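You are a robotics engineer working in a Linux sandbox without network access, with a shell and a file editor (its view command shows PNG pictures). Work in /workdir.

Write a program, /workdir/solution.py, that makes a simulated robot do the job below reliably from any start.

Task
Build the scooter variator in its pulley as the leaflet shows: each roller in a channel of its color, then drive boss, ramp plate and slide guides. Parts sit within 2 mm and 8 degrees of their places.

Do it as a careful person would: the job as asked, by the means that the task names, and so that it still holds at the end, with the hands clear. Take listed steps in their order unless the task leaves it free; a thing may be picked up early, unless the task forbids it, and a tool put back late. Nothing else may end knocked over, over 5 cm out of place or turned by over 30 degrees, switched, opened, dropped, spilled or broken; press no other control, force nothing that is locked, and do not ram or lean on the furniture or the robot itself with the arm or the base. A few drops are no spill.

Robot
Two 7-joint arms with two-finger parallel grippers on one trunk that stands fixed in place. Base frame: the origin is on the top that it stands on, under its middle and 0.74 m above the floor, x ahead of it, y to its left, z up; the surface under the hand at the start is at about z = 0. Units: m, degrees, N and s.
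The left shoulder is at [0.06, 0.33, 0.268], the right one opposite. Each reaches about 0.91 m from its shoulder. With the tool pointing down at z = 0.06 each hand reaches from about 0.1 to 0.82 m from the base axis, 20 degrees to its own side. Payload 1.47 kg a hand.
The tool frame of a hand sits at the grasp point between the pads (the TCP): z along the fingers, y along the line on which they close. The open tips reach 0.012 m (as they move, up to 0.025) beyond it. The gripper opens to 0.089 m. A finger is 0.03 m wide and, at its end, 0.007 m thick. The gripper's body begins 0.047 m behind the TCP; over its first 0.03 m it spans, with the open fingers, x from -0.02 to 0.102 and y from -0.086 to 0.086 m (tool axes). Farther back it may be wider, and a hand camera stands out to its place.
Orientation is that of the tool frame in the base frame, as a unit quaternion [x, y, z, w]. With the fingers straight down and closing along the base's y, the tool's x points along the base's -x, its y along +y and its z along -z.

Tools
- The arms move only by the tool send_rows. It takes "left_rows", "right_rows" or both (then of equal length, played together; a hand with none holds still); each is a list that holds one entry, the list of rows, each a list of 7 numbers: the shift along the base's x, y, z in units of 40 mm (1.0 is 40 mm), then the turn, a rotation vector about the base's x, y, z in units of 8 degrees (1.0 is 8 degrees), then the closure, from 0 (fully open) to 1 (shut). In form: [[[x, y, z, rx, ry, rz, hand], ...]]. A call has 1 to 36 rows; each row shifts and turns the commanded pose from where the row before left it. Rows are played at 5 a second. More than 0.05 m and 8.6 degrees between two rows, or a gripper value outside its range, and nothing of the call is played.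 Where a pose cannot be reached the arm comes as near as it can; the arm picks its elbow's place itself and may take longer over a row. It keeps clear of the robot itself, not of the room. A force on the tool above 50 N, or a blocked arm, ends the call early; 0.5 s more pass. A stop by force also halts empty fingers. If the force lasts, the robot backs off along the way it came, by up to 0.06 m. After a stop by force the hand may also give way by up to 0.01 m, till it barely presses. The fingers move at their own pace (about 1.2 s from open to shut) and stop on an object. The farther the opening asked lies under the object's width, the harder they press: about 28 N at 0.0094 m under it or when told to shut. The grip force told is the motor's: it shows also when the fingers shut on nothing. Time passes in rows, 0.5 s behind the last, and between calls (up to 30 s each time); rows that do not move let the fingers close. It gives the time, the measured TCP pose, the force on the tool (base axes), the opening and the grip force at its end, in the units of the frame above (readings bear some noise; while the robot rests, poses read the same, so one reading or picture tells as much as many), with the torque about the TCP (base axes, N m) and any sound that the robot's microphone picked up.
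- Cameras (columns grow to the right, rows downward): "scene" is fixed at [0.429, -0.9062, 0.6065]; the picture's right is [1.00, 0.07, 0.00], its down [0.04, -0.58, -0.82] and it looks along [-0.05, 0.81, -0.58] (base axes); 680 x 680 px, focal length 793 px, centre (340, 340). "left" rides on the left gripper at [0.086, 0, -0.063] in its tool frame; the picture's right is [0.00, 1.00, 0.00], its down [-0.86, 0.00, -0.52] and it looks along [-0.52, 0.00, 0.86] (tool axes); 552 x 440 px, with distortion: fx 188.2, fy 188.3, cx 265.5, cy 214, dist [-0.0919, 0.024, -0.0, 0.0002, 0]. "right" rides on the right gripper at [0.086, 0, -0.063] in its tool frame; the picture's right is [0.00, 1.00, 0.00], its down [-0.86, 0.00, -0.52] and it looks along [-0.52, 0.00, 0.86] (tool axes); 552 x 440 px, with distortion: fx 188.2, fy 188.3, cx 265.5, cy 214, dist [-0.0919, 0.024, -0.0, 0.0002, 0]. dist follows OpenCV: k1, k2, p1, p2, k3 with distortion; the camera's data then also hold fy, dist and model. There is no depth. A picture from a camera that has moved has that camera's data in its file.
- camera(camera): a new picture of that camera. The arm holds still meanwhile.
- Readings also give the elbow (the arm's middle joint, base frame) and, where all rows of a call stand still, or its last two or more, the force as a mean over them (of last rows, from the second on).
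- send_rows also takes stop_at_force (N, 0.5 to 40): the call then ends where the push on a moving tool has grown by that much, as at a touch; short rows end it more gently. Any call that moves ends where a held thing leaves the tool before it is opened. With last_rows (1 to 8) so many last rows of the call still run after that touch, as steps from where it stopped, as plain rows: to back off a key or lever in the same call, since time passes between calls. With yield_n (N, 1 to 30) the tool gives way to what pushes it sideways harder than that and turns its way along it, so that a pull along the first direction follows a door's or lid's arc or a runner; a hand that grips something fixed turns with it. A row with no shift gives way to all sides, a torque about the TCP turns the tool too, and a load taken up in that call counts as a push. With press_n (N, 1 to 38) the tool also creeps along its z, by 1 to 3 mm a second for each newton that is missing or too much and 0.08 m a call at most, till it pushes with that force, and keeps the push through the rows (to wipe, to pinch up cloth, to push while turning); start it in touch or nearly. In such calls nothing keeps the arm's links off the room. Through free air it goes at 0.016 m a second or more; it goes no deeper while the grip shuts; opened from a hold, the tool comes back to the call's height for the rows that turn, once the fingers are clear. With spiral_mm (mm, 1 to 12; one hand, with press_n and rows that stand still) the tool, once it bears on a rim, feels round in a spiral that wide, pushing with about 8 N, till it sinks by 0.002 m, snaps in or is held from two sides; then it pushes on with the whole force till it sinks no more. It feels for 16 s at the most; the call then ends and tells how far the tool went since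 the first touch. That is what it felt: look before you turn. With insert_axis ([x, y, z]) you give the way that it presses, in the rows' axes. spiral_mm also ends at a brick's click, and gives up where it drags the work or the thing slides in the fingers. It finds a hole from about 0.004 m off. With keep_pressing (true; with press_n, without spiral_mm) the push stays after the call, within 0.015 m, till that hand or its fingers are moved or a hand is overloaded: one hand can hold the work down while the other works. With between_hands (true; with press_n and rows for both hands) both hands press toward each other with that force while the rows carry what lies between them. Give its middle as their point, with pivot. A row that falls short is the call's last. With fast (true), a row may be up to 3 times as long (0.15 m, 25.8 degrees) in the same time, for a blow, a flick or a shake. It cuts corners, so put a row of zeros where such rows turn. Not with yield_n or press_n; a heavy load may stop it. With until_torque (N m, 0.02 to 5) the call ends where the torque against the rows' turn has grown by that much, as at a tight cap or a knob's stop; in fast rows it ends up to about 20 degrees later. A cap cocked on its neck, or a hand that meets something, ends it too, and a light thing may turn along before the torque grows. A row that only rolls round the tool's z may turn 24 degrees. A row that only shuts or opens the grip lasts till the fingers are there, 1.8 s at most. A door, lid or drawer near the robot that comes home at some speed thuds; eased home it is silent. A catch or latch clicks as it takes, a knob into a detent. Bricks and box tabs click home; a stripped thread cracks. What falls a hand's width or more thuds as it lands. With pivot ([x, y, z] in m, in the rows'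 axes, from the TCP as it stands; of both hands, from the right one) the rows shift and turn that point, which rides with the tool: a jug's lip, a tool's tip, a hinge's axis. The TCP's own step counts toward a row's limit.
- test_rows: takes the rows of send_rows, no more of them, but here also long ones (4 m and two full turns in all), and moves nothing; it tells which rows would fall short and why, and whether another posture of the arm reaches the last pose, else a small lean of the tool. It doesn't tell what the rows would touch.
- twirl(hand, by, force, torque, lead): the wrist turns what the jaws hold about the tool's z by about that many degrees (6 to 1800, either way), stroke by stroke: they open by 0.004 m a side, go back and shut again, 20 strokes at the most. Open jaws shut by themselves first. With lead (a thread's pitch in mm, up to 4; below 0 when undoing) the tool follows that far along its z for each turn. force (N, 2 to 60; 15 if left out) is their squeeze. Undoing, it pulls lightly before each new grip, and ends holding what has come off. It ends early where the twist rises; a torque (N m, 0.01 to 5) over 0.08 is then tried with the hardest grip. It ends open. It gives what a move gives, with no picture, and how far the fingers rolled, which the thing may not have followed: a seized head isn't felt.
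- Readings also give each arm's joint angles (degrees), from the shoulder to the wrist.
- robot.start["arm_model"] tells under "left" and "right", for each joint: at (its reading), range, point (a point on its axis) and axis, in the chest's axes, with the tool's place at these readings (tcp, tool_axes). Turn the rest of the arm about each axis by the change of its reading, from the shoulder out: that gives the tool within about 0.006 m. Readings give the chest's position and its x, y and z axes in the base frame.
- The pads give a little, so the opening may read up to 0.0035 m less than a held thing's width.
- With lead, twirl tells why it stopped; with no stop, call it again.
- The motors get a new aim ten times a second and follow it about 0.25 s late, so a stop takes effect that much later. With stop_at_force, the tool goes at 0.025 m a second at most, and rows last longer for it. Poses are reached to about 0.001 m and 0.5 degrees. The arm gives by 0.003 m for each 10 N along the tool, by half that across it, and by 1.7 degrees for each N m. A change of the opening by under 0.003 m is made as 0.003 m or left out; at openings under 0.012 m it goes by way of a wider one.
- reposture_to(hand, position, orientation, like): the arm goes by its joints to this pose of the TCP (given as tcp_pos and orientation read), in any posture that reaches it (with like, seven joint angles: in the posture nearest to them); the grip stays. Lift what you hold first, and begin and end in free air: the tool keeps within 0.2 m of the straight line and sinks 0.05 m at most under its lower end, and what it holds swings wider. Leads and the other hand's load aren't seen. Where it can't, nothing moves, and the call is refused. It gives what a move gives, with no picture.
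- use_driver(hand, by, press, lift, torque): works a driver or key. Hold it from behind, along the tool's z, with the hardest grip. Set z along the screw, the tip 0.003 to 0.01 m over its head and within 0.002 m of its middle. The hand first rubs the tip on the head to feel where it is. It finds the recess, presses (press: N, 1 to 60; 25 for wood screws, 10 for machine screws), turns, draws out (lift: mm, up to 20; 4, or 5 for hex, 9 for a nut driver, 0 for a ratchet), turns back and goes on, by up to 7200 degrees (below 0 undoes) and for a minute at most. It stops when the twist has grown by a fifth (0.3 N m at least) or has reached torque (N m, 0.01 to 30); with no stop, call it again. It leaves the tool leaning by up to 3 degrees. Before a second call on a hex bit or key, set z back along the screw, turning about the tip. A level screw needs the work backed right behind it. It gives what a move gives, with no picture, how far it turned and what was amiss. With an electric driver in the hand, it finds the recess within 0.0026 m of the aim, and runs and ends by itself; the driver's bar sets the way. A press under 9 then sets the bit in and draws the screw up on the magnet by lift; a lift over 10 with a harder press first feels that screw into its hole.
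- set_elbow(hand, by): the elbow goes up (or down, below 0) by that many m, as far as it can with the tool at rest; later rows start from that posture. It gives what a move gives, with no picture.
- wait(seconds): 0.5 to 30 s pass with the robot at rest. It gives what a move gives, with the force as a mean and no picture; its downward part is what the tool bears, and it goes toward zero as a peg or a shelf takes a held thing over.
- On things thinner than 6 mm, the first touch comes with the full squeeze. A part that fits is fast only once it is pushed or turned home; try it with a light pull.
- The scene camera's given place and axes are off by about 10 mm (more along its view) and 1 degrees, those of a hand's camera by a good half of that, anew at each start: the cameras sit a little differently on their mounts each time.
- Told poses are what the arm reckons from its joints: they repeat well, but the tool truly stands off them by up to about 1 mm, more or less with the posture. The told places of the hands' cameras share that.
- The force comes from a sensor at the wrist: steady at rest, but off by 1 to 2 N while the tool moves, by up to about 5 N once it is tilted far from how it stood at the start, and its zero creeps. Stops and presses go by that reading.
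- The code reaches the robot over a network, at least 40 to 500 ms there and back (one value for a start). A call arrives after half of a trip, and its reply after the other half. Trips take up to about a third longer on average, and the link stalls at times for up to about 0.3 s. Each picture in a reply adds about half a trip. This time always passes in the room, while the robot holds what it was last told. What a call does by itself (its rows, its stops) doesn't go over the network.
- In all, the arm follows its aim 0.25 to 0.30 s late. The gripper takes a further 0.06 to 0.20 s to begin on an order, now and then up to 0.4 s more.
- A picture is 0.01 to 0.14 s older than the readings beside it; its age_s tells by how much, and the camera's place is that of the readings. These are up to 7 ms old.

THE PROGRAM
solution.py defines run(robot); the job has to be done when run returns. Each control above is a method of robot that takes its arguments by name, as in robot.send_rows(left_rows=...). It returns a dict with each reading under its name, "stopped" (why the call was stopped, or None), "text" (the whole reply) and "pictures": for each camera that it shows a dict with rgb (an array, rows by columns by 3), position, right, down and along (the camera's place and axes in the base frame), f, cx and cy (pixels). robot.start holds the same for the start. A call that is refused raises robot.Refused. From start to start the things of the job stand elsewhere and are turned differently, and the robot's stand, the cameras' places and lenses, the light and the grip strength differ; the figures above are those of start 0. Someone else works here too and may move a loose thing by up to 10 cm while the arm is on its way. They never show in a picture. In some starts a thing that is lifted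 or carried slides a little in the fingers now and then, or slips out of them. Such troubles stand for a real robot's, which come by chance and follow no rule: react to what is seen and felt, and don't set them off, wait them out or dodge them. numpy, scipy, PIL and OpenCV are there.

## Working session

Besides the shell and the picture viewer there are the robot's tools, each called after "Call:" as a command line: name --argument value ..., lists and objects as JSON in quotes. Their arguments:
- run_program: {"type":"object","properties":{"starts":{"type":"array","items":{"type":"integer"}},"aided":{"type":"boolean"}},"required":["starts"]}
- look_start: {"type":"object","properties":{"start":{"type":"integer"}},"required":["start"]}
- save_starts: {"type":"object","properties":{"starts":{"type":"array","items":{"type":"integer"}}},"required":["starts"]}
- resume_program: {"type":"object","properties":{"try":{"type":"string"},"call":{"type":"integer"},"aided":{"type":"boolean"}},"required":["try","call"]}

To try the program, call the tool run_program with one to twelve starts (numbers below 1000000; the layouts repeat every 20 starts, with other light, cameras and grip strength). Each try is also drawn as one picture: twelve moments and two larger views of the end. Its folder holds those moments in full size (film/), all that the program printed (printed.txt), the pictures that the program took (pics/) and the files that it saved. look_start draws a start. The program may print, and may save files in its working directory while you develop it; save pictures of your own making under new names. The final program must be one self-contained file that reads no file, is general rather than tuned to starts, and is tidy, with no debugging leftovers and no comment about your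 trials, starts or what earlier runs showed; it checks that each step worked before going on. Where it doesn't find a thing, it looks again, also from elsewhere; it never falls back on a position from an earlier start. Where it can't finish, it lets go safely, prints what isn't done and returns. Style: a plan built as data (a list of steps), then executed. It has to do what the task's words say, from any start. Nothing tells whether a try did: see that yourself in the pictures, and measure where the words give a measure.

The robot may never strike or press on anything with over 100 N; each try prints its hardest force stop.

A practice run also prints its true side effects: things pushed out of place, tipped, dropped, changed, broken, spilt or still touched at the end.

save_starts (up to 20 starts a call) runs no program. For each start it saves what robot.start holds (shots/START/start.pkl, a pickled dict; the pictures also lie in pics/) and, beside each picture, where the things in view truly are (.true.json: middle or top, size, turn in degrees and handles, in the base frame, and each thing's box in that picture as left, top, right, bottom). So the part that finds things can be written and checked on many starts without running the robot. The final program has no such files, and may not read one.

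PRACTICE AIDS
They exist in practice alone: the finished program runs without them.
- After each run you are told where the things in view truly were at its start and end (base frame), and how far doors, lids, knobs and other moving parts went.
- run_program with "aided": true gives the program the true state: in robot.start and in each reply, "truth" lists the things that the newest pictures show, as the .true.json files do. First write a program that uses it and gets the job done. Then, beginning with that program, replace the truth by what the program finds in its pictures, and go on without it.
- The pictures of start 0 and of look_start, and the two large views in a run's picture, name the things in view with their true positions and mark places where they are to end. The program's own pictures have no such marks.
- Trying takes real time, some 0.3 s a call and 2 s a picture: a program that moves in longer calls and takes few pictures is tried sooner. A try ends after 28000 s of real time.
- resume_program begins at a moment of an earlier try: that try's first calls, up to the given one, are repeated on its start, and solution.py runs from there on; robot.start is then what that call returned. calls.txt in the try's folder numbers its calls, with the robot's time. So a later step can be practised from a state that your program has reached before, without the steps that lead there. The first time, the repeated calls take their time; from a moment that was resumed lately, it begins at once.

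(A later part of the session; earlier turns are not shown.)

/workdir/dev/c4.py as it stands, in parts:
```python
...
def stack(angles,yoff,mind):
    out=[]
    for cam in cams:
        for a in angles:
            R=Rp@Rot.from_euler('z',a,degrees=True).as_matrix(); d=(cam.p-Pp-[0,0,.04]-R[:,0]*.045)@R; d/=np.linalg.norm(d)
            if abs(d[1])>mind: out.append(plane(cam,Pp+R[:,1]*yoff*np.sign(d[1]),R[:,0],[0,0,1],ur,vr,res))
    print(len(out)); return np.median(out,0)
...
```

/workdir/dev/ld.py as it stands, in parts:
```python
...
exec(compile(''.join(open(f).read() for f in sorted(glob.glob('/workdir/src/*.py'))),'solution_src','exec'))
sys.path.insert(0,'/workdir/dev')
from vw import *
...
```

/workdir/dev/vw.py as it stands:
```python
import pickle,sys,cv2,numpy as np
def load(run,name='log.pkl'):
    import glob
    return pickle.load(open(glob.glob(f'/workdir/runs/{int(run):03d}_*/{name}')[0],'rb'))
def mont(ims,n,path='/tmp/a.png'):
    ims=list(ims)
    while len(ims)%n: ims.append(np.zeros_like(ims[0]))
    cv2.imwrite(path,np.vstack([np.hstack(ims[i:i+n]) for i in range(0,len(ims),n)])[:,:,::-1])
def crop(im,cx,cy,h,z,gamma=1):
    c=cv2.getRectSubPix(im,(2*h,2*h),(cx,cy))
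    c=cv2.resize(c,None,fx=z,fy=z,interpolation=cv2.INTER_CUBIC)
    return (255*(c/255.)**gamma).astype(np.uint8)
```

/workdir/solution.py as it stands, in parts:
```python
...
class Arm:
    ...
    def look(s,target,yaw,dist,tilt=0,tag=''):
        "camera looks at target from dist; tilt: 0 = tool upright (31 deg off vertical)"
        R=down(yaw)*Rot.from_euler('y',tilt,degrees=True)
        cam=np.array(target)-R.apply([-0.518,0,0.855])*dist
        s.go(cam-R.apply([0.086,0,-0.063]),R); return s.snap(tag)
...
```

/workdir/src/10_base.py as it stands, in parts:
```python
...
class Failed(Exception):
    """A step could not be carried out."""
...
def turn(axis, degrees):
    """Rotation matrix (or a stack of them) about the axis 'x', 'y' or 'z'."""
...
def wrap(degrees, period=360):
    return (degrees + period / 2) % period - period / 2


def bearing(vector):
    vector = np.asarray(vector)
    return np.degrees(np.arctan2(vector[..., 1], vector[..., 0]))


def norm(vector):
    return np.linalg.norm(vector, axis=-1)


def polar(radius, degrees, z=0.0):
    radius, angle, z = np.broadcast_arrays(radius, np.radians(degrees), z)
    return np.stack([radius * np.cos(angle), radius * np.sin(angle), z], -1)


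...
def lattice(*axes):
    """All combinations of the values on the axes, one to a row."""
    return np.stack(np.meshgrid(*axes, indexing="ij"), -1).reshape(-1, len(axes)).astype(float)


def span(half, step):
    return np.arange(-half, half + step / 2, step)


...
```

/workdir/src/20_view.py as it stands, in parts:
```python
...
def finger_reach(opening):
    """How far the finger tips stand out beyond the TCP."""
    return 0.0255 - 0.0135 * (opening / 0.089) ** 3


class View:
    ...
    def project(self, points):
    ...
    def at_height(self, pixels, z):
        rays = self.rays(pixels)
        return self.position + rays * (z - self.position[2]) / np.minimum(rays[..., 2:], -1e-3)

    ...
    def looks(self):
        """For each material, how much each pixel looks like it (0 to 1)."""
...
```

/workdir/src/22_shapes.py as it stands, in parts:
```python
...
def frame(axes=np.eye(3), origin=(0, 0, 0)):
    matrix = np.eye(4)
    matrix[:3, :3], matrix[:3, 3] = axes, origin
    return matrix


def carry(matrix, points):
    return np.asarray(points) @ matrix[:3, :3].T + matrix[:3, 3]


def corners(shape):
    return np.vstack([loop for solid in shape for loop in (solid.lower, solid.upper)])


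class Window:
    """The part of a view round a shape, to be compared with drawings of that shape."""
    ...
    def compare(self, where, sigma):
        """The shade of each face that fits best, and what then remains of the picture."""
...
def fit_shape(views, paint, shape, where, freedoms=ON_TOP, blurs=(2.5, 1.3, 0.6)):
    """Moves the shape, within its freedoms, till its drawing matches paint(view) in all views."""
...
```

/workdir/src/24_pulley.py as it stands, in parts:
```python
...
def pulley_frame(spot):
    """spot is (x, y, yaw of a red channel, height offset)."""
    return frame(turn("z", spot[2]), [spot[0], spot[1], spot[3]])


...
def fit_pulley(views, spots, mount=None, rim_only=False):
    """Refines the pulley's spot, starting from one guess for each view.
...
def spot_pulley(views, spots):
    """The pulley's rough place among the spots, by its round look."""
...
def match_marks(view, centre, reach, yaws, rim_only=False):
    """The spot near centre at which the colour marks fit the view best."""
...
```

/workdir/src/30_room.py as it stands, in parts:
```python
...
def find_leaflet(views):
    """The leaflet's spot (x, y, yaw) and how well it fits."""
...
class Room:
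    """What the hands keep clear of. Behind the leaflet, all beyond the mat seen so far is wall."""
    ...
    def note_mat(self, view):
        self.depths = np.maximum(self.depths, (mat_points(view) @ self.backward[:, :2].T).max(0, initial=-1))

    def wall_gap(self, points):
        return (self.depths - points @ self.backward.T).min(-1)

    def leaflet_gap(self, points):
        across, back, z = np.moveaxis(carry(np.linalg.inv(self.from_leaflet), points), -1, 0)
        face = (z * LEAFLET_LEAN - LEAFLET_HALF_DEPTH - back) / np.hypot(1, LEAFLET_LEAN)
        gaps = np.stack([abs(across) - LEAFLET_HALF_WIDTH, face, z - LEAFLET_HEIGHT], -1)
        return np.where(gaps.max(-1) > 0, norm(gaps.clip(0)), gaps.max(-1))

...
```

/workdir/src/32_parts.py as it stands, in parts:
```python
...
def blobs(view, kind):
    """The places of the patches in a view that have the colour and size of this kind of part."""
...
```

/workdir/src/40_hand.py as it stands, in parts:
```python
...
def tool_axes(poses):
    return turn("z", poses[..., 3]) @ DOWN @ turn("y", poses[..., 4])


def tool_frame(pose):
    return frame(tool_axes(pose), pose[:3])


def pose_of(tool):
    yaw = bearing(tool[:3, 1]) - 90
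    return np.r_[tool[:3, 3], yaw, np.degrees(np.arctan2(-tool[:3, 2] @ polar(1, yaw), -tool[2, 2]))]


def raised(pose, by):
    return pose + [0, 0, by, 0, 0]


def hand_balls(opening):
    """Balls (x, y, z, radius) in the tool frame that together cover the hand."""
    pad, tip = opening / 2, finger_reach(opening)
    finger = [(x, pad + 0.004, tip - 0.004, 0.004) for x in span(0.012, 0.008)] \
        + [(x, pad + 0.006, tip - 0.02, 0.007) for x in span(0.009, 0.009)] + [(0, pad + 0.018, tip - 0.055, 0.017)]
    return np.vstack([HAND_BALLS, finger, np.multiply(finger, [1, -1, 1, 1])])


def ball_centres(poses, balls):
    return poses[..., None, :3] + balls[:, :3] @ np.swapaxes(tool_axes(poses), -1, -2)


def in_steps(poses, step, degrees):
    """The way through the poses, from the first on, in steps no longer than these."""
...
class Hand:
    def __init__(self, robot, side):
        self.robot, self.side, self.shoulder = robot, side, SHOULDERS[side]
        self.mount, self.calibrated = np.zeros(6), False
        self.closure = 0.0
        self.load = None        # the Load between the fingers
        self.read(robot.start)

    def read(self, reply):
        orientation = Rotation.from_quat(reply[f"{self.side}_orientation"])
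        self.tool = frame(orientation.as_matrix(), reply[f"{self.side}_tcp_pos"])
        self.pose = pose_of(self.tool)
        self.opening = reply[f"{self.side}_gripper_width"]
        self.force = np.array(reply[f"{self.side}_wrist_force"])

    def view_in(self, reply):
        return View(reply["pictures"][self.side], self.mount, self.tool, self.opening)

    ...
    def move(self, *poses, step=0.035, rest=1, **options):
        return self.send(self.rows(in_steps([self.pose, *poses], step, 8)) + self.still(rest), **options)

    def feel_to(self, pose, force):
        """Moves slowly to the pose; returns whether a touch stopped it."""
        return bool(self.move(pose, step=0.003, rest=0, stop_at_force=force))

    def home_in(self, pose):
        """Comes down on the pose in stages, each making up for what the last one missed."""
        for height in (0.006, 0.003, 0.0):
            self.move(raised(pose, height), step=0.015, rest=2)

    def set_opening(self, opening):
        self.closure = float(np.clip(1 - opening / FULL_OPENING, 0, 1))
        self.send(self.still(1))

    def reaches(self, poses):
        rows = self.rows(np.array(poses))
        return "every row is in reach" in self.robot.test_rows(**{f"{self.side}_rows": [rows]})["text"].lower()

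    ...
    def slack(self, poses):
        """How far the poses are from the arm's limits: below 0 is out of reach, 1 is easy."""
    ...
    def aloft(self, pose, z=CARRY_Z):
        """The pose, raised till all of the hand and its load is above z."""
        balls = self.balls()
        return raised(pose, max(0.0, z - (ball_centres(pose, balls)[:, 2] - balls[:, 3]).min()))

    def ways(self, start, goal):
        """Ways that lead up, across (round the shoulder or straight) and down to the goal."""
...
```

```bash
cd /workdir; cat > src/45_grips.py <<'E'
# ---------------------------------------------------------------- gripping and seating

@dataclass(frozen=True)
class Grip:
    width: float
    point: float        # the point between the pads, along the part's own z
    depth: float        # how far the finger tips go beyond that point
    room: float         # how far under that point a corner of the tips may come
    yaws: tuple         # the tool's headings, counted from the part's


ALL_ROUND = tuple(range(0, 360, 30))
GRIPS = {"roller": Grip(0.015, 0.0, 0.0, 0.005, (0, 180)), "boss": Grip(0.020, 0.042, 0.006, 0.0065, ALL_ROUND),
         "plate": Grip(0.032, 0.0145, 0.004, 0.0042, ALL_ROUND), "guide": Grip(0.017, 0.010, 0.0035, 0.0075, (0, 180))}
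LYING = turn("x", -90)
FINGER_HALF_WIDTH = 0.015


@dataclass
class Load:
    kind: Kind
    where: np.ndarray   # the part's frame in the tool frame

    def balls(self):
        points = carry(self.where, corners(SHAPES[self.kind.shape])[::3])
        return np.column_stack([points, np.full(len(points), 0.001)])


def grasps(kind, where):
    """The ways to take a part: (the hand's pose, the load that it then holds)."""
    grip = GRIPS[kind.shape]
    for yaw, lean in itertools.product(bearing(where[:3, 0]) + grip.yaws, (0, 12, -12, 24, -22, 33)):
        slant = np.radians(abs(lean))
        depth = min(grip.depth, (grip.room - FINGER_HALF_WIDTH * np.sin(slant)) / np.cos(slant))
        if depth > -0.003:
            pose = np.r_[carry(where, [0, 0, grip.point]), yaw, lean]
            pose[:3] += tool_axes(pose)[:, 2] * (depth - finger_reach(grip.width))
            held = np.linalg.inv(tool_frame(pose)) @ where
            if kind.shape == "roller":
                held[:3, :3] = DOWN @ LYING
            yield pose, Load(kind, held)


def seats(step, pulley):
    """The frames, all alike by the part's symmetry, to which the hand brings the step's part."""
    shape = step.kind.shape
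    if shape == "roller":
        local = [frame(turn("z", flip) @ turn("y", spin_) @ LYING, [0.0365, 0, 0.0415 + 0.00026 * abs(spin_)])
                 for flip in (0, 180) for spin_ in (0, 10, -10)]
    elif shape == "boss":
        local = [frame(turn("z", yaw), [0, 0, 0.0135]) for yaw in ALL_ROUND]
    elif shape == "plate":
        local = [frame(turn("z", yaw), [0, 0, 0.0415]) for yaw in FINS]
    else:
        local = [frame(origin=[0.0455, 0, 0.0455])]
    return [pulley_frame(pulley) @ frame(turn("z", step.angle)) @ seat for seat in local]


def pose_for(load, where):
    return pose_of(where @ np.linalg.inv(load.where))


def paint(kind):
    """Gives the image of a view in which this kind of part stands out best."""
    if kind.shape in ("boss", "guide"):
        return lambda view: view.colours
    return lambda view: view.looks[kind.material]


def rests(kind):
    """The frames in which a part may stand or lie, at the origin."""
    if kind.shape == "roller":
        return [frame(turn("z", yaw) @ LYING, [0, 0, z]) for yaw in range(0, 180, 20) for z in (0.020, 0.010)]
    return [frame(turn("z", yaw)) for yaw in {"boss": [0], "plate": range(0, 120, 10), "guide": range(0, 360, 20)}[kind.shape]]


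def freedoms_of(kind):
    return ON_TOP[:2] if kind.shape == "boss" else ON_TOP


def identify(view, part):
    """Fits the part's shape to the patch where it was seen."""
    kind, shape = part.kind, SHAPES[part.kind.shape]
    image, pixel = paint(kind)(view), view.project(part.position)
    guesses = []
    for where in rests(kind):
        middle = carry(where, corners(shape)).mean(0)
        where = frame(origin=view.at_height(pixel, middle[2]) - middle) @ where
        _, rest, whole = Window(view, image, shape, where, 7).compare(where, 1.3)
        guesses.append(((rest ** 2).sum() / ((whole ** 2).sum() + 1e-9), where))
    guesses.sort(key=lambda guess: guess[0])
    fits = [fit_shape([view], paint(kind), shape, where, freedoms_of(kind)) for _, where in guesses[:5]]
    return min(fits, key=lambda fit: fit.misfit)


E
cat > src/60_job.py <<'E'
# ---------------------------------------------------------------- the job

@dataclass(frozen=True)
class Step:
    kind: Kind
    angle: float = 0.0      # where its seat lies round the pulley

    def __str__(self):
        return f"{self.kind.name} at {self.angle:.0f} degrees"


PLAN = [*(Step(RED, angle) for angle in CHANNELS["red"]),
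        *(Step(YELLOW, angle) for angle in CHANNELS["yellow"]),
        Step(BOSS),
        Step(PLATE),
        *(Step(GUIDE, angle) for angle in FINS)]


class Workshop:
    def __init__(self, robot):
        self.robot = robot
        self.hands = [Hand(robot, side) for side in HANDS]
        self.hand = None
        self.room = self.pulley = None
        self.parts, self.done = [], []

    # ------------------------------------------------------------ getting about

    def posts(self, but=None):
        pulley = [(*self.pulley[:2], 0.061, 0.064), (*self.pulley[:2], 0.082, 0.022)] if self.pulley is not None else []
        return pulley + [part.post for part in self.parts if part is not but]

    def gaps(self, poses, balls, posts=()):
        return (self.room.gap(ball_centres(poses, balls), posts) - balls[:, 3]).min(-1)

    def ease(self, hand, poses):
        """How well the poses suit the hand: below 0 not at all, 1 at best."""
        return np.minimum(hand.slack(poses), self.gaps(poses, hand_balls(0.04)) / 0.015)

    def way(self, hand, start, goal):
        balls = hand.balls()
        for way in hand.ways(start, goal):
            poses = in_steps(way, 0.02, 10)
            gaps = self.gaps(np.vstack([way[0], poses]), balls)
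            if gaps.min() >= min(0.0, gaps[0]) and hand.slack(poses).min() >= min(0.0, hand.slack(way[0])):
                return way

    def travel(self, hand, options):
        """Goes to the first pose of the first option whose poses are all in reach; returns its index."""
        asked = 0
        for index, poses in enumerate(options):
            way = self.way(hand, hand.pose, poses[0])
            if way is not None:
                if hand.reaches([*way, *poses[1:]]):
                    stopped = hand.move(*way)
                    if stopped:
                        raise Failed(f"the {hand.side} hand was stopped on its way: {stopped}")
                    return index
                asked += 1
                if asked == 12:
                    break
        raise Failed(f"the {hand.side} hand finds no way")

    def visit(self, hand, poses, merit=0.0):
        """Goes to the one of these poses that is best to reach."""
        ease = self.ease(hand, poses)
        merit = merit + ease - abs(hand.roll(poses) - hand.roll(hand.pose)) / 300
        self.travel(hand, [[poses[i]] for i in np.argsort(-merit) if ease[i] > 0])

    def park(self, hand):
        outward = np.sign(hand.shoulder[1])
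        out, radius, roll = lattice(np.arange(-40, 91, 10), [0.24, 0.3], [-90, 0, 90]).T
        places = hand.shoulder * [1, 1, 0] + polar(radius, outward * out, 0.46)
        self.visit(hand, np.column_stack([places, outward * out + 180 + roll, 0 * roll]), out / 30 - radius * 3)

    def take_over(self, hand):
        """Makes this the working hand, with the other out of its way."""
        if hand is not self.hand:
            self.park(next(other for other in self.hands if other is not hand))
            self.hand = hand
        if not hand.calibrated:
            self.calibrate(hand)

    # ------------------------------------------------------------ looking

    def note(self, view):
        """Remembers the loose parts that the view shows."""
        for part in (part for kind in KINDS[::-1] for part in blobs(view, kind)):
            sight = np.linspace(view.position, part.position, 30)
            if (self.room.leaflet_gap(sight).min() < 0 or self.room.gap(part.position + 0.002 * UP) < 0
                    and self.room.wall_gap(part.position) < 0.1 or norm(part.position[:2] - self.pulley[:2]) < 0.083):
                continue
            known = [other for other in self.parts if other.kind is part.kind
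                     and norm(other.position - part.position) < part.kind.radius + 0.012]
            if not known:
                self.parts.append(part)
            elif part.seen_from < known[0].seen_from + 0.05:
                known[0].position, known[0].seen_from = part.position, part.seen_from

    def look_round(self):
        views = [hand.view_in(self.robot.start) for hand in self.hands]
        leaflet, fit = find_leaflet(views)
        self.room = Room(leaflet)
        for view in views:
            self.room.note_mat(view)
        spot, fit = spot_pulley(views, lattice(np.arange(0.1, 0.7, 0.006), span(0.6, 0.006), [0]))
        self.pulley = np.r_[spot, 0.0]
        for view in views:
            self.note(view)

    def calibrate(self, hand):
        """Looks at the pulley from several sides, to learn how the camera sits on the hand."""
        views, spots, rim_only = [], [], any(step.kind is PLATE for step in self.done)
        centre, yaws = self.pulley, np.arange(0, 120, 3)
        for k, roll in enumerate(np.linspace(100, -100, 5) * (1 if hand.roll(hand.pose) > 0 else -1)):
            radius, aside, twist = lattice([0.04, 0.02], np.arange(-180, 180, 30), [-30, 0, 30]).T
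            places = polar(radius, 144 * k + aside, (0.115, 0.145)[k % 2]) + [*centre[:2], 0]
            poses = np.column_stack([places, bearing(places - hand.shoulder) + 180 + roll + twist, 0 * twist])
            self.visit(hand, poses, 30 * radius - abs(aside) / 200 - abs(twist) / 100)
            view = hand.look()
            spot, fit = match_marks(view, centre, 0.024, yaws, rim_only)
            if fit > 0.4:
                views.append(view)
                spots.append(spot)
                centre, yaws = spots[0], spots[0][2] + span(6, 3)
        if len(views) < 3:
            raise Failed("the pulley's marks are not seen")
        spot, mount, agreeing = fit_pulley(views, spots, hand.mount, rim_only)
        print("calibrated", hand.side, spot, mount, agreeing)
        if self.done:
            spot[2] = self.pulley[2] + wrap(spot[2] - self.pulley[2], 120)
        self.pulley, hand.mount, hand.calibrated = spot, mount, True
        for view in views:
            self.note(view)

    def see_pulley(self, view):
        rim_only = any(step.kind is PLATE for step in self.done)
        spot, fit = match_marks(view, self.pulley, 0.002, self.pulley[2] + span(3, 3), rim_only)
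        spot, _, agreeing = fit_pulley([view], [spot], rim_only=rim_only)
        print("  pulley", ((spot - self.pulley) * [1000, 1000, 1, 1000]).round(2), round(fit, 2), agreeing)
        if agreeing >= 15:
            self.pulley = spot

    def search(self, kind):
        """Takes pictures from high up, from one place after another, till such a part shows."""
        hand = self.hand
        for aside, yaw in itertools.product((0, 0.2), (0, 120, 240)):
            places = np.column_stack([self.pulley[:2] + lattice(span(0.2, 0.1), span(0.2, 0.1)), np.full(25, 0.28)])
            poses = np.column_stack([places, np.full(25, yaw), np.zeros(25)])
            wanted = self.pulley[:2] + polar(aside, yaw + 90)[:2]
            try:
                self.visit(hand, poses, -5 * norm(places[:, :2] - wanted))
            except Failed:
                continue
            view = hand.look()
            self.room.note_mat(view)
            self.note(view)
            if any(part.kind is kind for part in self.parts):
                return
        raise Failed(f"no {kind.name} is seen")

    def examine(self, hand, part):
        """Looks down on a part from close by; returns the view and the part's frame."""
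        yaw, ahead, z = lattice(np.arange(0, 360, 20), [0.075, 0.04], [0.1, 0.16]).T
        poses = np.column_stack([part.position * [1, 1, 0] + polar(ahead, yaw, z), yaw, 0 * yaw])
        hand.set_opening(FULL_OPENING)
        self.visit(hand, poses, 25 * ahead - 15 * z)
        view = hand.look()
        near = [seen for seen in blobs(view, part.kind) if norm(seen.position - part.position) < 0.03]
        self.parts.remove(part)
        self.note(view)
        if not near:
            raise Failed(f"the {part.kind.name} is not where it was seen")
        fit = identify(view, min(near, key=lambda seen: norm(seen.position - part.position)))
        print("  examined", (fit.where[:3, 3] * 1000).round(1), bearing(fit.where[:3, 0]).round(1), round(fit.misfit, 3))
        return view, fit.where

    # ------------------------------------------------------------ handling

    def options(self, hand, step, where, part=None):
        """Grasps from which the hand can go straight on to the seat, the best first."""
        found = []
        for pose, load in grasps(step.kind, where):
            if pose[4] and step.kind.shape != "roller":
                continue
            ends = np.array([pose_for(load, seat) for seat in seats(step, self.pulley)])
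            ease = np.minimum(self.ease(hand, ends), self.ease(hand, pose))
            merit = ease - (abs(pose[4]) + abs(ends[:, 4])) / 25 - abs(hand.roll(ends) - hand.roll(pose)) / 600
            if ease.max() > 0:
                best = np.where(ease > 0, merit, -9).argmax()
                found.append((merit[best], pose, load, ends[best]))
        return sorted(found, key=lambda option: -option[0])

    def choose(self, step):
        """The part and the hand for this step."""
        if not any(part.kind is step.kind for part in self.parts):
            self.search(step.kind)
        best = []
        for part, hand in itertools.product(self.parts, self.hands):
            if part.kind is step.kind:
                where = frame(origin=part.position * [1, 1, 0]) @ rests(part.kind)[0]
                merit = max((option[0] for option in self.options(hand, step, where)), default=-3)
                best.append((merit + 0.5 * (hand is self.hand) - part.seen_from, part, hand))
        return max(best, key=lambda choice: choice[0])[1:]

    def pick(self, hand, step, view, where):
        kind, grip = step.kind, GRIPS[step.kind.shape]
        options = self.options(hand, step, where)
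        hand.set_opening(grip.width + 0.014)
        index = self.travel(hand, [[hand.aloft(pose), pose] for _, pose, _, _ in options])
        pose = options[index][1]
        hand.move(raised(pose, 0.03), step=0.02, rest=2)
        second = hand.look()
        fit = fit_shape([view, second], paint(kind), SHAPES[kind.shape], where, freedoms_of(kind))
        print("  again", ((fit.where - where)[:3, 3] * 1000).round(1), bearing(fit.where[:3, 0]).round(1), round(fit.misfit, 3))
        pose, load = min(grasps(kind, fit.where), key=lambda grasp: norm(wrap(grasp[0][3:] - pose[3:])))
        hand.move(raised(pose, 0.024), step=0.015, rest=2)
        if hand.feel_to(raised(pose, 0.004), 5) or hand.move(pose, step=0.002, rest=2):
            raise Failed(f"the fingers met something beside the {kind.name}")
        print("  at grasp", ((hand.pose - pose) * [1000, 1000, 1000, 1, 1]).round(1), pose[3:])
        self.parts = [part for part in self.parts
                      if part.kind is not kind or norm(part.position[:2] - where[:2, 3]) > 0.02]
        hand.set_opening(0.0)
        print("  gripped", hand.opening, hand.force)
        if abs(hand.opening - grip.width) > 0.004:
            raise Failed(f"the fingers missed the {kind.name}")
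        held = np.linalg.inv(hand.tool) @ fit.where
        load.where[[0, 2], 3] = held[[0, 2], 3]
        hand.load = load
        hand.move(hand.aloft(hand.pose), step=0.02)

    def bring(self, hand, step):
        """Carries the load over its seat; returns the pose that seats it."""
        ends = np.array([pose_for(hand.load, seat) for seat in seats(step, self.pulley)])
        ease = self.ease(hand, ends)
        merit = ease - abs(ends[:, 4]) / 25 - abs(hand.roll(ends) - hand.roll(hand.pose)) / 600
        order = [i for i in np.argsort(-merit) if ease[i] > 0]
        index = order[self.travel(hand, [[hand.aloft(ends[i]), ends[i]] for i in order])]
        view = hand.look()
        self.see_pulley(view)
        return pose_for(hand.load, seats(step, self.pulley)[index])

    def seat(self, hand, step, pose):
        shape = step.kind.shape
        clear = {"roller": 0.014, "boss": 0.035, "plate": 0.017, "guide": 0.017}[shape]
        hand.home_in(raised(pose, clear))
        print("  over seat", ((hand.pose - pose) * [1000, 1000, 1000, 1, 1]).round(1))
        touched = hand.feel_to(raised(pose, 0 if shape == "roller" else -0.003), 5)
        print("  down", touched, ((hand.pose - pose) * [1000, 1000, 1000, 1, 1]).round(1), hand.force)
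        hand.look()
        hand.set_opening(hand.opening + 0.005)
        hand.load = None
        hand.move(hand.aloft(hand.pose), step=0.01)
        hand.set_opening(FULL_OPENING)
        hand.look()

    def fit(self, step):
        print(step)
        part, hand = self.choose(step)
        self.take_over(hand)
        view, where = self.examine(hand, part)
        self.pick(hand, step, view, where)
        self.seat(hand, step, self.bring(hand, step))
        self.done.append(step)


def run(robot):
    shop = Workshop(robot)
    shop.look_round()
    shop.take_over(min(shop.hands, key=lambda hand: norm(hand.shoulder[:2] - shop.pulley[:2])))
    for step in PLAN:
        shop.fit(step)
E
cat > dev/debug.py <<'E'


# ======== development hooks ========
import pickle, traceback, time as _time
np.set_printoptions(suppress=True, linewidth=200)
_LOG = []
_look = Hand.look
def _logged_look(self):
    reply = self.robot.camera(camera=self.side)
    v = self.view_in(reply)
    import inspect
    _LOG.append(dict(tag=inspect.stack()[1].function, side=self.side, pic=v.picture, tool=self.tool, w=self.opening, mount=self.mount.copy(),
                     load=None if self.load is None else (self.load.kind.name, self.load.where.copy()), truth=reply.get('truth'),
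                     pulley=None if _SHOP[0].pulley is None else _SHOP[0].pulley.copy()))
    print('    [pic %d %s]' % (len(_LOG) - 1, _LOG[-1]['tag']))
    return v
Hand.look = _logged_look
_SHOP = []
_init = Workshop.__init__
def _shop_init(self, robot):
    _SHOP.append(self); _init(self, robot)
Workshop.__init__ = _shop_init
def _reaches(self, poses):
    rows = self.rows(np.array(poses))
    t = self.robot.test_rows(**{f"{self.side}_rows": [rows]})["text"]
    ok = "every row is in reach" in t.lower()
    if not ok: print('    [unreach]', np.round(poses[-1], 3), len(rows), t[:230])
    return ok
Hand.reaches = _reaches
_run = run
def run(robot):
    try:
        _run(robot)
    except Exception:
        print(traceback.format_exc())
    finally:
        pickle.dump(_LOG, open('log.pkl', 'wb'))
E
cat > dev/build.sh <<'E'
#!/bin/bash
cd /workdir
if [ "$1" = final ]; then cat src/*.py > solution.py; else cat src/*.py dev/debug.py $1 > solution.py; fi
python3 -c "import ast;ast.parse(open('solution.py').read())" && wc -l solution.py
E
chmod +x dev/build.sh; dev/build.sh
```

```text
1171 solution.py
```

Call:
run_program --starts '[0]' --aided true

```text
start 0: the program ran to its end; ended at 50 s after 34 calls; force stops 0; side effects: none; picture: runs/008_start0/film.png
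truly, at the start (base frame, m): red roller middle [0.218, 0.021, 0.02], turned -48.0 degrees; yellow roller middle [0.253, -0.018, 0.02], turned -48.0 degrees; red roller middle [0.288, -0.056, 0.02], turned -48.0 degrees; yellow roller middle [0.258, 0.057, 0.02], turned -48.0 degrees; red roller middle [0.293, 0.019, 0.02], turned -48.0 degrees; yellow roller middle [0.328, -0.02, 0.02], turned -48.0 degrees; drive boss middle [0.48, -0.143, 0.025], turned 144.0 degrees; ramp plate middle [0.562, -0.293, 0.01], turned -159.0 degrees; slide guide middle [0.22, -0.14, 0.008], turned 153.0 degrees; slide guide middle [0.261, -0.301, 0.008], turned 139.0 degrees; slide guide middle [0.463, -0.434, 0.008], turned -175.0 degrees; leaflet middle [0.622, -0.009, 0.133], turned -44.0 degrees; variator pulley middle [0.357, -0.209, 0.035], turned -45.0 degrees; roller rest middle [0.273, 0.0, 0.007], turned -48.0 degrees
truly, at the end (base frame, m): red roller middle [0.218, 0.021, 0.02], turned -48.0 degrees; yellow roller middle [0.253, -0.018, 0.02], turned -48.0 degrees; red roller middle [0.327, -0.101, 0.01], turned -65.0 degrees; yellow roller middle [0.258, 0.057, 0.02], turned -48.0 degrees; red roller middle [0.293, 0.019, 0.02], turned -48.0 degrees; yellow roller middle [0.328, -0.02, 0.02], turned -48.0 degrees; drive boss middle [0.48, -0.143, 0.025], turned 144.0 degrees; ramp plate middle [0.562, -0.293, 0.01], turned -159.0 degrees; slide guide middle [0.22, -0.14, 0.008], turned 153.0 degrees; slide guide middle [0.261, -0.301, 0.008], turned 139.0 degrees; slide guide middle [0.463, -0.434, 0.008], turned -175.0 degrees; variator pulley middle [0.357, -0.209, 0.035], turned -45.0 degrees; roller rest middle [0.273, 0.0, 0.007], turned -48.0 degrees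; leaflet middle [0.622, -0.009, 0.133], turned -44.0 degrees
    [pic 0 calibrate]
    [pic 1 calibrate]
    [pic 2 calibrate]
    [pic 3 calibrate]
    [pic 4 calibrate]
calibrated right [ 0.35786394 -0.20799609 75.10733577 -0.00000002] [-0.00268158 -0.00459144  0.00005053  0.06147727  0.40255688 -0.49157915] 100.4
red roller at 0 degrees
    [pic 5 examine]
  examined [287.9 -55.6  20. ] 132.6 0.017
    [pic 6 pick]
  again [ 0. -0.  0.] 132.6 0.033
  at grasp [  -0.7   -0.4    0.4 -360.2    0.3] [312.61593896   0.        ]
  gripped 0.0148 [-0.2  0.   0.2]
Traceback (most recent call last):
  File "solution.py", line 1167, in run
    _run(robot)
    ~~~~^^^^^^^
  File "solution.py", line 1134, in run
    shop.fit(step)
    ~~~~~~~~^^^^^^
  File "solution.py", line 1125, in fit
    self.seat(hand, step, self.bring(hand, step))
                          ~~~~~~~~~~^^^^^^^^^^^^
  File "solution.py", line 1100, in bring
    index = order[self.travel(hand, [[hand.aloft(ends[i]), ends[i]] for i in order])]
                  ~~~~~~~~~~~^^^^^^^^^^^^^^^^^^^^^^^^^^^^^^^^^^^^^^^^^^^^^^^^^^^^^^^
  File "solution.py", line 919, in travel
    raise Failed(f"the {hand.side} hand was stopped on its way: {stopped}")
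<run_path>.Failed: the right hand was stopped on its way: stopped in row 6 (right hand): the held thing left the tool; the commanded pose is now the measured one
```

```bash
cd /workdir; wc -l src/*; cut -c1-260 runs/008_start0/calls.txt | tail -14
```

```text
   76 src/10_base.py
  119 src/20_view.py
  168 src/22_shapes.py
  126 src/24_pulley.py
   77 src/30_room.py
   52 src/32_parts.py
  149 src/40_hand.py
   95 src/45_grips.py
  272 src/60_job.py
 1134 total
21 33.6 s send_rows
22 33.7 s camera
23 35.7 s send_rows
24 35.9 s test_rows
25 37.9 s send_rows
26 39.2 s send_rows
27 39.4 s camera
28 40.9 s send_rows
29 43.0 s send_rows
30 44.6 s send_rows
31 46.2 s send_rows
32 47.9 s send_rows
33 48.1 s test_rows
34 49.9 s send_rows
```

View /workdir/runs/008_start0/film.png

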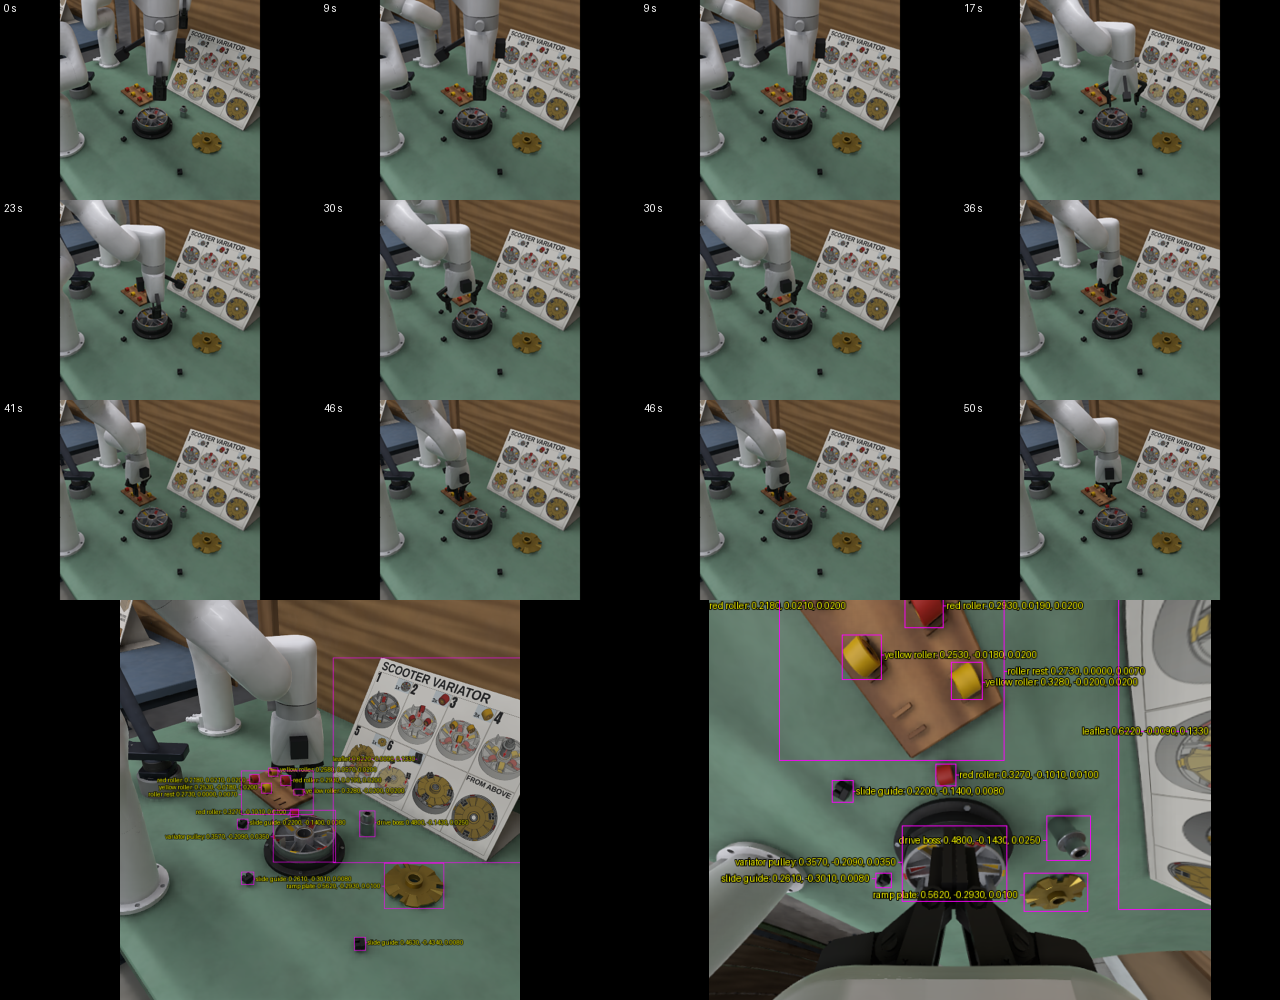

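```bash
cd /workdir; python3 - <<'E'
p='src/60_job.py'
s=open(p).read()
s=s.replace('''    for step in PLAN:
        shop.fit(step)
''','''    for step in PLAN:
        for attempt in range(4):
            try:
                shop.fit(step)
                break
            except Failed as trouble:
                print("  !!", trouble)
                hand = shop.hand
                hand.load = None
                hand.move(hand.aloft(hand.pose))
                hand.set_opening(FULL_OPENING)
                shop.note(hand.look())
        else:
            return
''')
open(p,'w').write(s)
E
dev/build.sh
```

```text
1183 solution.py
```

Call:
run_program --starts '[9]' --aided true

```text
start 9: the program ran to its end; ended at 157 s after 130 calls; force stops 0; side effects: none; picture: runs/009_start9/film.png
truly, at the start (base frame, m): red roller middle [0.429, 0.445, 0.02], turned -126.0 degrees; yellow roller middle [0.398, 0.403, 0.02], turned -126.0 degrees; red roller middle [0.368, 0.361, 0.02], turned -126.0 degrees; yellow roller middle [0.472, 0.413, 0.02], turned -126.0 degrees; red roller middle [0.442, 0.371, 0.02], turned -126.0 degrees; yellow roller middle [0.411, 0.329, 0.02], turned -126.0 degrees; drive boss middle [0.56, 0.19, 0.025], turned -136.0 degrees; ramp plate middle [0.202, 0.057, 0.01], turned 17.0 degrees; slide guide middle [0.474, 0.138, 0.008], turned 32.0 degrees; slide guide middle [0.321, -0.002, 0.008], turned -58.0 degrees; leaflet middle [0.636, 0.021, 0.133], turned -146.0 degrees; roller rest middle [0.42, 0.386, 0.007], turned -126.0 degrees; variator pulley middle [0.357, 0.209, 0.035], turned -135.0 degrees
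truly, at the end (base frame, m): red roller middle [0.416, 0.352, 0.02], turned 46.0 degrees; yellow roller middle [0.398, 0.403, 0.02], turned -126.0 degrees; red roller middle [0.347, 0.235, 0.036], turned 110.0 degrees; yellow roller middle [0.472, 0.413, 0.02], turned -126.0 degrees; red roller middle [0.338, 0.186, 0.036], turned -130.0 degrees; yellow roller middle [0.411, 0.328, 0.02], turned -125.0 degrees; drive boss middle [0.56, 0.19, 0.025], turned -136.0 degrees; ramp plate middle [0.202, 0.057, 0.01], turned 17.0 degrees; slide guide middle [0.474, 0.138, 0.008], turned 32.0 degrees; slide guide middle [0.065, 0.119, 0.008], turned 97.0 degrees; slide guide middle [0.321, -0.002, 0.008], turned -58.0 degrees; roller rest middle [0.42, 0.386, 0.007], turned -126.0 degrees; variator pulley middle [0.357, 0.208, 0.035], turned -130.0 degrees; belt cleaner can middle [0.255, -0.467, 0.095], turned -121.0 degrees; leaflet middle [0.636, 0.021, 0.133], turned -146.0 degrees
    [pic 0 calibrate]
    [pic 1 calibrate]
    [pic 2 calibrate]
    [pic 3 calibrate]
    [pic 4 calibrate]
calibrated left [  0.35737368   0.20780293 105.24055815   0.00000002] [-0.00182368  0.0011074   0.01048557 -0.12813412  0.13659422 -0.75157175] 101.25
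red roller at 0 degrees
    [pic 5 examine]
  examined [368.  359.9  20. ] 54.1 0.013
    [pic 6 pick]
  again [-0.  0.  0.] 54.2 0.034
  at grasp [   0.3   -0.1   -0.  -360.     0.3] [234.23343722   0.        ]
  gripped 0.0148 [0.2 0.  0.2]
    [pic 7 bring]
  pulley [-0.07  0.15 -0.02 -0.6 ] 0.97 116.0
  over seat [ 0.1  0.6 13.6 -0.   0.1]
  down False [ 0.4 -0.1  0.2 -0.  -0.4] [ 0.3 -0.1  0.3]
    [pic 8 seat]
    [pic 9 seat]
red roller at 120 degrees
    [pic 10 examine]
  examined [442.8 370.1  20. ] 54.1 0.015
    [pic 11 pick]
  again [-0.1 -0.   0. ] 54.0 0.035
  at grasp [   0.     0.5    0.6 -360.2   -0.1] [233.96485612   0.        ]
  gripped 0.0148 [-0.2  0.1  0.2]
    [pic 12 bring]
  pulley [-0.66  0.25  2.6   0.25] 1.0 111.0
  over seat [ 0.3  0.1 14.9  0.1 -0. ]
  down False [-0.3  0.  -0.1  0.1 -0. ] [0.1 0.3 0.1]
    [pic 13 seat]
    [pic 14 seat]
red roller at 240 degrees
    [pic 15 examine]
  examined [428.6 444.2  20. ] 54.5 0.013
    [pic 16 pick]
  again [0. 0. 0.] 54.3 0.018
  at grasp [  -0.7   -0.3    0.7 -360.    -0. ] [234.25259115   0.        ]
  gripped 0.0148 [0.1 0.2 0.3]
  !! the left hand was stopped on its way: stopped in row 7 (left hand): the held thing left the tool; the commanded pose is now the measured one
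    [pic 17 run]
red roller at 240 degrees
    [pic 18 examine]
  examined [416.  351.2  20. ] 46.1 0.051
    [pic 19 pick]
  again [-0.  0.  0.] 46.2 0.066
  !! the fingers met something beside the red roller
    [pic 20 run]
red roller at 240 degrees
    [pic 21 examine]
  examined [416.  351.3  20. ] 46.5 0.048
    [pic 22 pick]
  again [-0. -0.  0.] 46.4 0.058
  !! the fingers met something beside the red roller
    [pic 23 run]
red roller at 240 degrees
    [pic 24 examine]
  examined [415.8 351.1  20. ] 46.2 0.023
    [pic 25 pick]
  again [ 0. -0.  0.] 45.9 0.04
  !! the fingers met something beside the red roller
    [pic 26 run]
```

```bash
cd /workdir; cat > dev/sh.py <<'E'
import sys; sys.path.insert(0,'/workdir/dev')
from vw import *
run=sys.argv[1]; L=load(run); idx=[int(a) for a in sys.argv[2].split(',')]
h=int(sys.argv[3]) if len(sys.argv)>3 else 110; cy=int(sys.argv[4]) if len(sys.argv)>4 else 240
ims=[]
for i in idx:
    im=crop(L[i]['pic']['rgb'],L[i]['pic']['cx'],cy,h,1,0.7); im=cv2.resize(im,(500,500),interpolation=cv2.INTER_CUBIC)
    cv2.putText(im,f"{i} {L[i]['tag']}",(5,20),0,0.7,(255,0,255),2); ims.append(im)
mont(ims,3)
E
python3 dev/sh.py 9 7,8,9,12,13,14
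```

```text
(no output)
```

View /tmp/a.png

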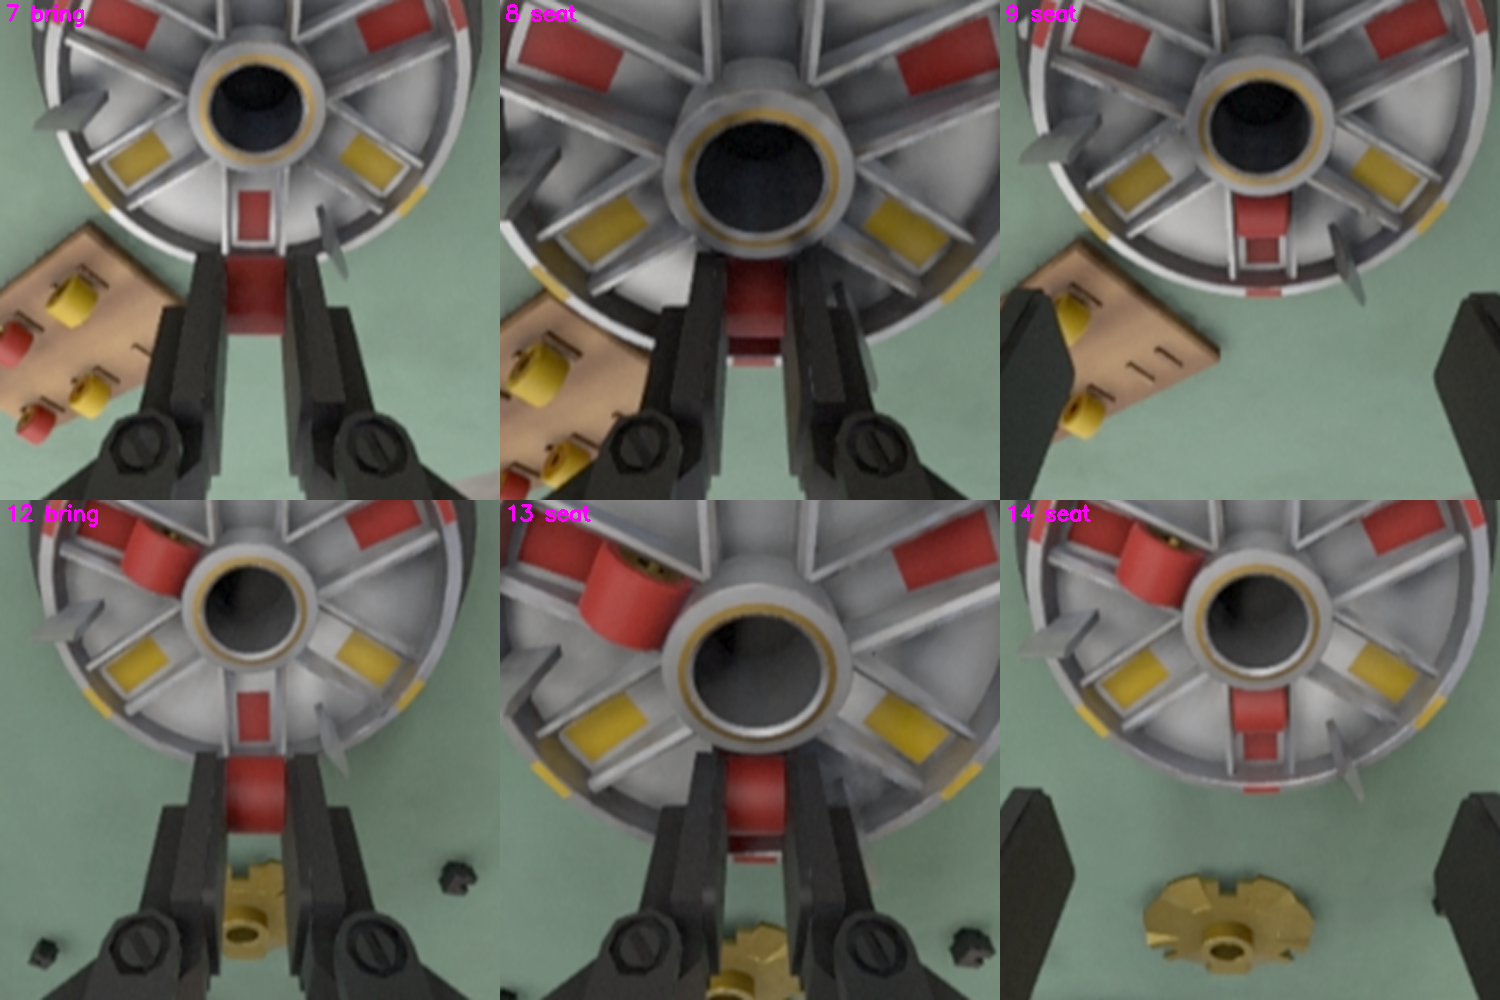

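```bash
cd /workdir; cat > /tmp/x1.py <<'E'
GRIPS['roller']=Grip(0.015,0.0,0.007,0.008,(0,180))
def _run(robot):
    shop = Workshop(robot)
    shop.look_round()
    shop.take_over(min(shop.hands, key=lambda hand: norm(hand.shoulder[:2] - shop.pulley[:2])))
    for step in PLAN[:3]:
        part, hand = shop.choose(step)
        view, where = shop.examine(hand, part)
        shop.pick(hand, step, view, where)
        top=hand.pose.copy()
        try:
            for k in range(3):
                shop.bring(hand, step)
                shop.travel(hand,[[top]])
            hand.feel_to(raised(top,-0.07),4); hand.set_opening(0.03); hand.load=None; hand.move(top)
        except Failed as e:
            print('!!',k,e); hand.load=None; hand.set_opening(0.089); shop.note(hand.look())
E
dev/build.sh /tmp/x1.py
```

```text
1200 solution.py
```

Call:
run_program --starts '[0]'

```text
start 0: the program ran to its end; ended at 157 s after 103 calls; force stops 0; side effects: none; picture: runs/010_start0/film.png
truly, at the start (base frame, m): red roller middle [0.218, 0.021, 0.02], turned -48.0 degrees; yellow roller middle [0.253, -0.018, 0.02], turned -48.0 degrees; red roller middle [0.288, -0.056, 0.02], turned -48.0 degrees; yellow roller middle [0.258, 0.057, 0.02], turned -48.0 degrees; red roller middle [0.293, 0.019, 0.02], turned -48.0 degrees; yellow roller middle [0.328, -0.02, 0.02], turned -48.0 degrees; drive boss middle [0.48, -0.143, 0.025], turned 144.0 degrees; ramp plate middle [0.562, -0.293, 0.01], turned -159.0 degrees; slide guide middle [0.22, -0.14, 0.008], turned 153.0 degrees; slide guide middle [0.261, -0.301, 0.008], turned 139.0 degrees; slide guide middle [0.463, -0.434, 0.008], turned -175.0 degrees; leaflet middle [0.622, -0.009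, 0.133], turned -44.0 degrees; variator pulley middle [0.357, -0.209, 0.035], turned -45.0 degrees; roller rest middle [0.273, 0.0, 0.007], turned -48.0 degrees
truly, at the end (base frame, m): red roller middle [0.219, 0.022, 0.02], turned -48.0 degrees; yellow roller middle [0.253, -0.016, 0.02], turned -47.0 degrees; red roller middle [0.288, -0.055, 0.02], turned -48.0 degrees; yellow roller middle [0.258, 0.059, 0.02], turned -48.0 degrees; red roller middle [0.319, -0.063, 0.02], turned -87.0 degrees; yellow roller middle [0.328, -0.019, 0.02], turned -48.0 degrees; drive boss middle [0.48, -0.143, 0.025], turned 144.0 degrees; ramp plate middle [0.562, -0.293, 0.01], turned -159.0 degrees; slide guide middle [0.22, -0.14, 0.008], turned 153.0 degrees; slide guide middle [0.261, -0.301, 0.008], turned 139.0 degrees; slide guide middle [0.463, -0.434, 0.008], turned -175.0 degrees; roller rest middle [0.274, 0.001, 0.007], turned -48.0 degrees; variator pulley middle [0.357, -0.209, 0.035], turned -45.0 degrees; leaflet middle [0.622, -0.009, 0.133], turned -44.0 degrees
    [pic 0 calibrate]
    [pic 1 calibrate]
    [pic 2 calibrate]
    [pic 3 calibrate]
    [pic 4 calibrate]
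calibrated right [ 0.35790564 -0.20800939 75.11770077  0.00000002] [-0.00280285 -0.00448512  0.00006161  0.10127246  0.43674153 -0.48942753] 100.6
    [pic 5 examine]
  examined [287.8 -55.8  20. ] 132.5 0.014
    [pic 6 pick]
  again [ 0. -0.  0.] 132.6 0.022
  at grasp [   0.2   -0.1   -0.2 -359.9    0.3] [312.57976377   0.        ]
  gripped 0.0148 [0.2 0.4 2.5]
    [pic 7 bring]
  pulley [-0.3  -0.52 -0.06 -0.28] 0.52 61.0
    [pic 8 bring]
  pulley [-0.12  0.19  0.04  0.08] 0.53 61.0
    [pic 9 bring]
  pulley [-0.06  0.17 -0.04 -0.06] 0.51 61.0
    [pic 10 examine]
  examined [293.   20.1  20. ] 132.7 0.014
    [pic 11 pick]
  again [-0.  -0.1  0. ] 133.2 0.049
  at grasp [  -0.5   -0.7    0.3 -360.2   -0.1] [313.17957222   0.        ]
  gripped 0.0148 [0.1 0.5 1.5]
    [pic 12 bring]
  pulley [ 0.51  0.5   0.05 -0.14] 0.98 119.0
!! 0 the right hand was stopped on its way: stopped in row 15 (right hand): the held thing left the tool; the commanded pose is now the measured one
    [pic 13 _run]
    [pic 14 examine]
  examined [217.8  21.4  20. ] 131.7 0.012
    [pic 15 pick]
  again [0. 0. 0.] 131.8 0.098
  at grasp [   0.2    0.1    0.4 -359.9    0.1] [131.83285036   0.        ]
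  gripped 0.0148 [-0.2 -0.1  0.8]
    [pic 16 bring]
  pulley [-0.08  0.03 -0.    0.36] 0.48 61.0
    [pic 17 bring]
  pulley [ 0.13 -0.01 -0.08 -0.1 ] 0.48 61.0
    [pic 18 bring]
  pulley [-0.15 -0.1   0.04  0.12] 0.49 60.0
```

```bash
cd /workdir; python3 - <<'E'
p='src/60_job.py'
s=open(p).read()
s=s.replace('''        hand.set_opening(hand.opening + 0.005)
''','''        hand.set_opening(hand.opening + (0.0032 if shape == "roller" else 0.008))
        print("  opened", hand.opening, hand.force)
''')
s=s.replace('''        hand.look()
        hand.set_opening(hand.opening +''','''        if shape != "roller":
            hand.look()
        hand.set_opening(hand.opening +''')
s=s.replace("((hand.pose - pose) * [1000, 1000, 1000, 1, 1]).round(1), pose[3:]","((hand.pose - pose)[:3] * 1000).round(1), pose[3:].round()")
open(p,'w').write(s)
E
dev/build.sh
```

```text
1185 solution.py
```

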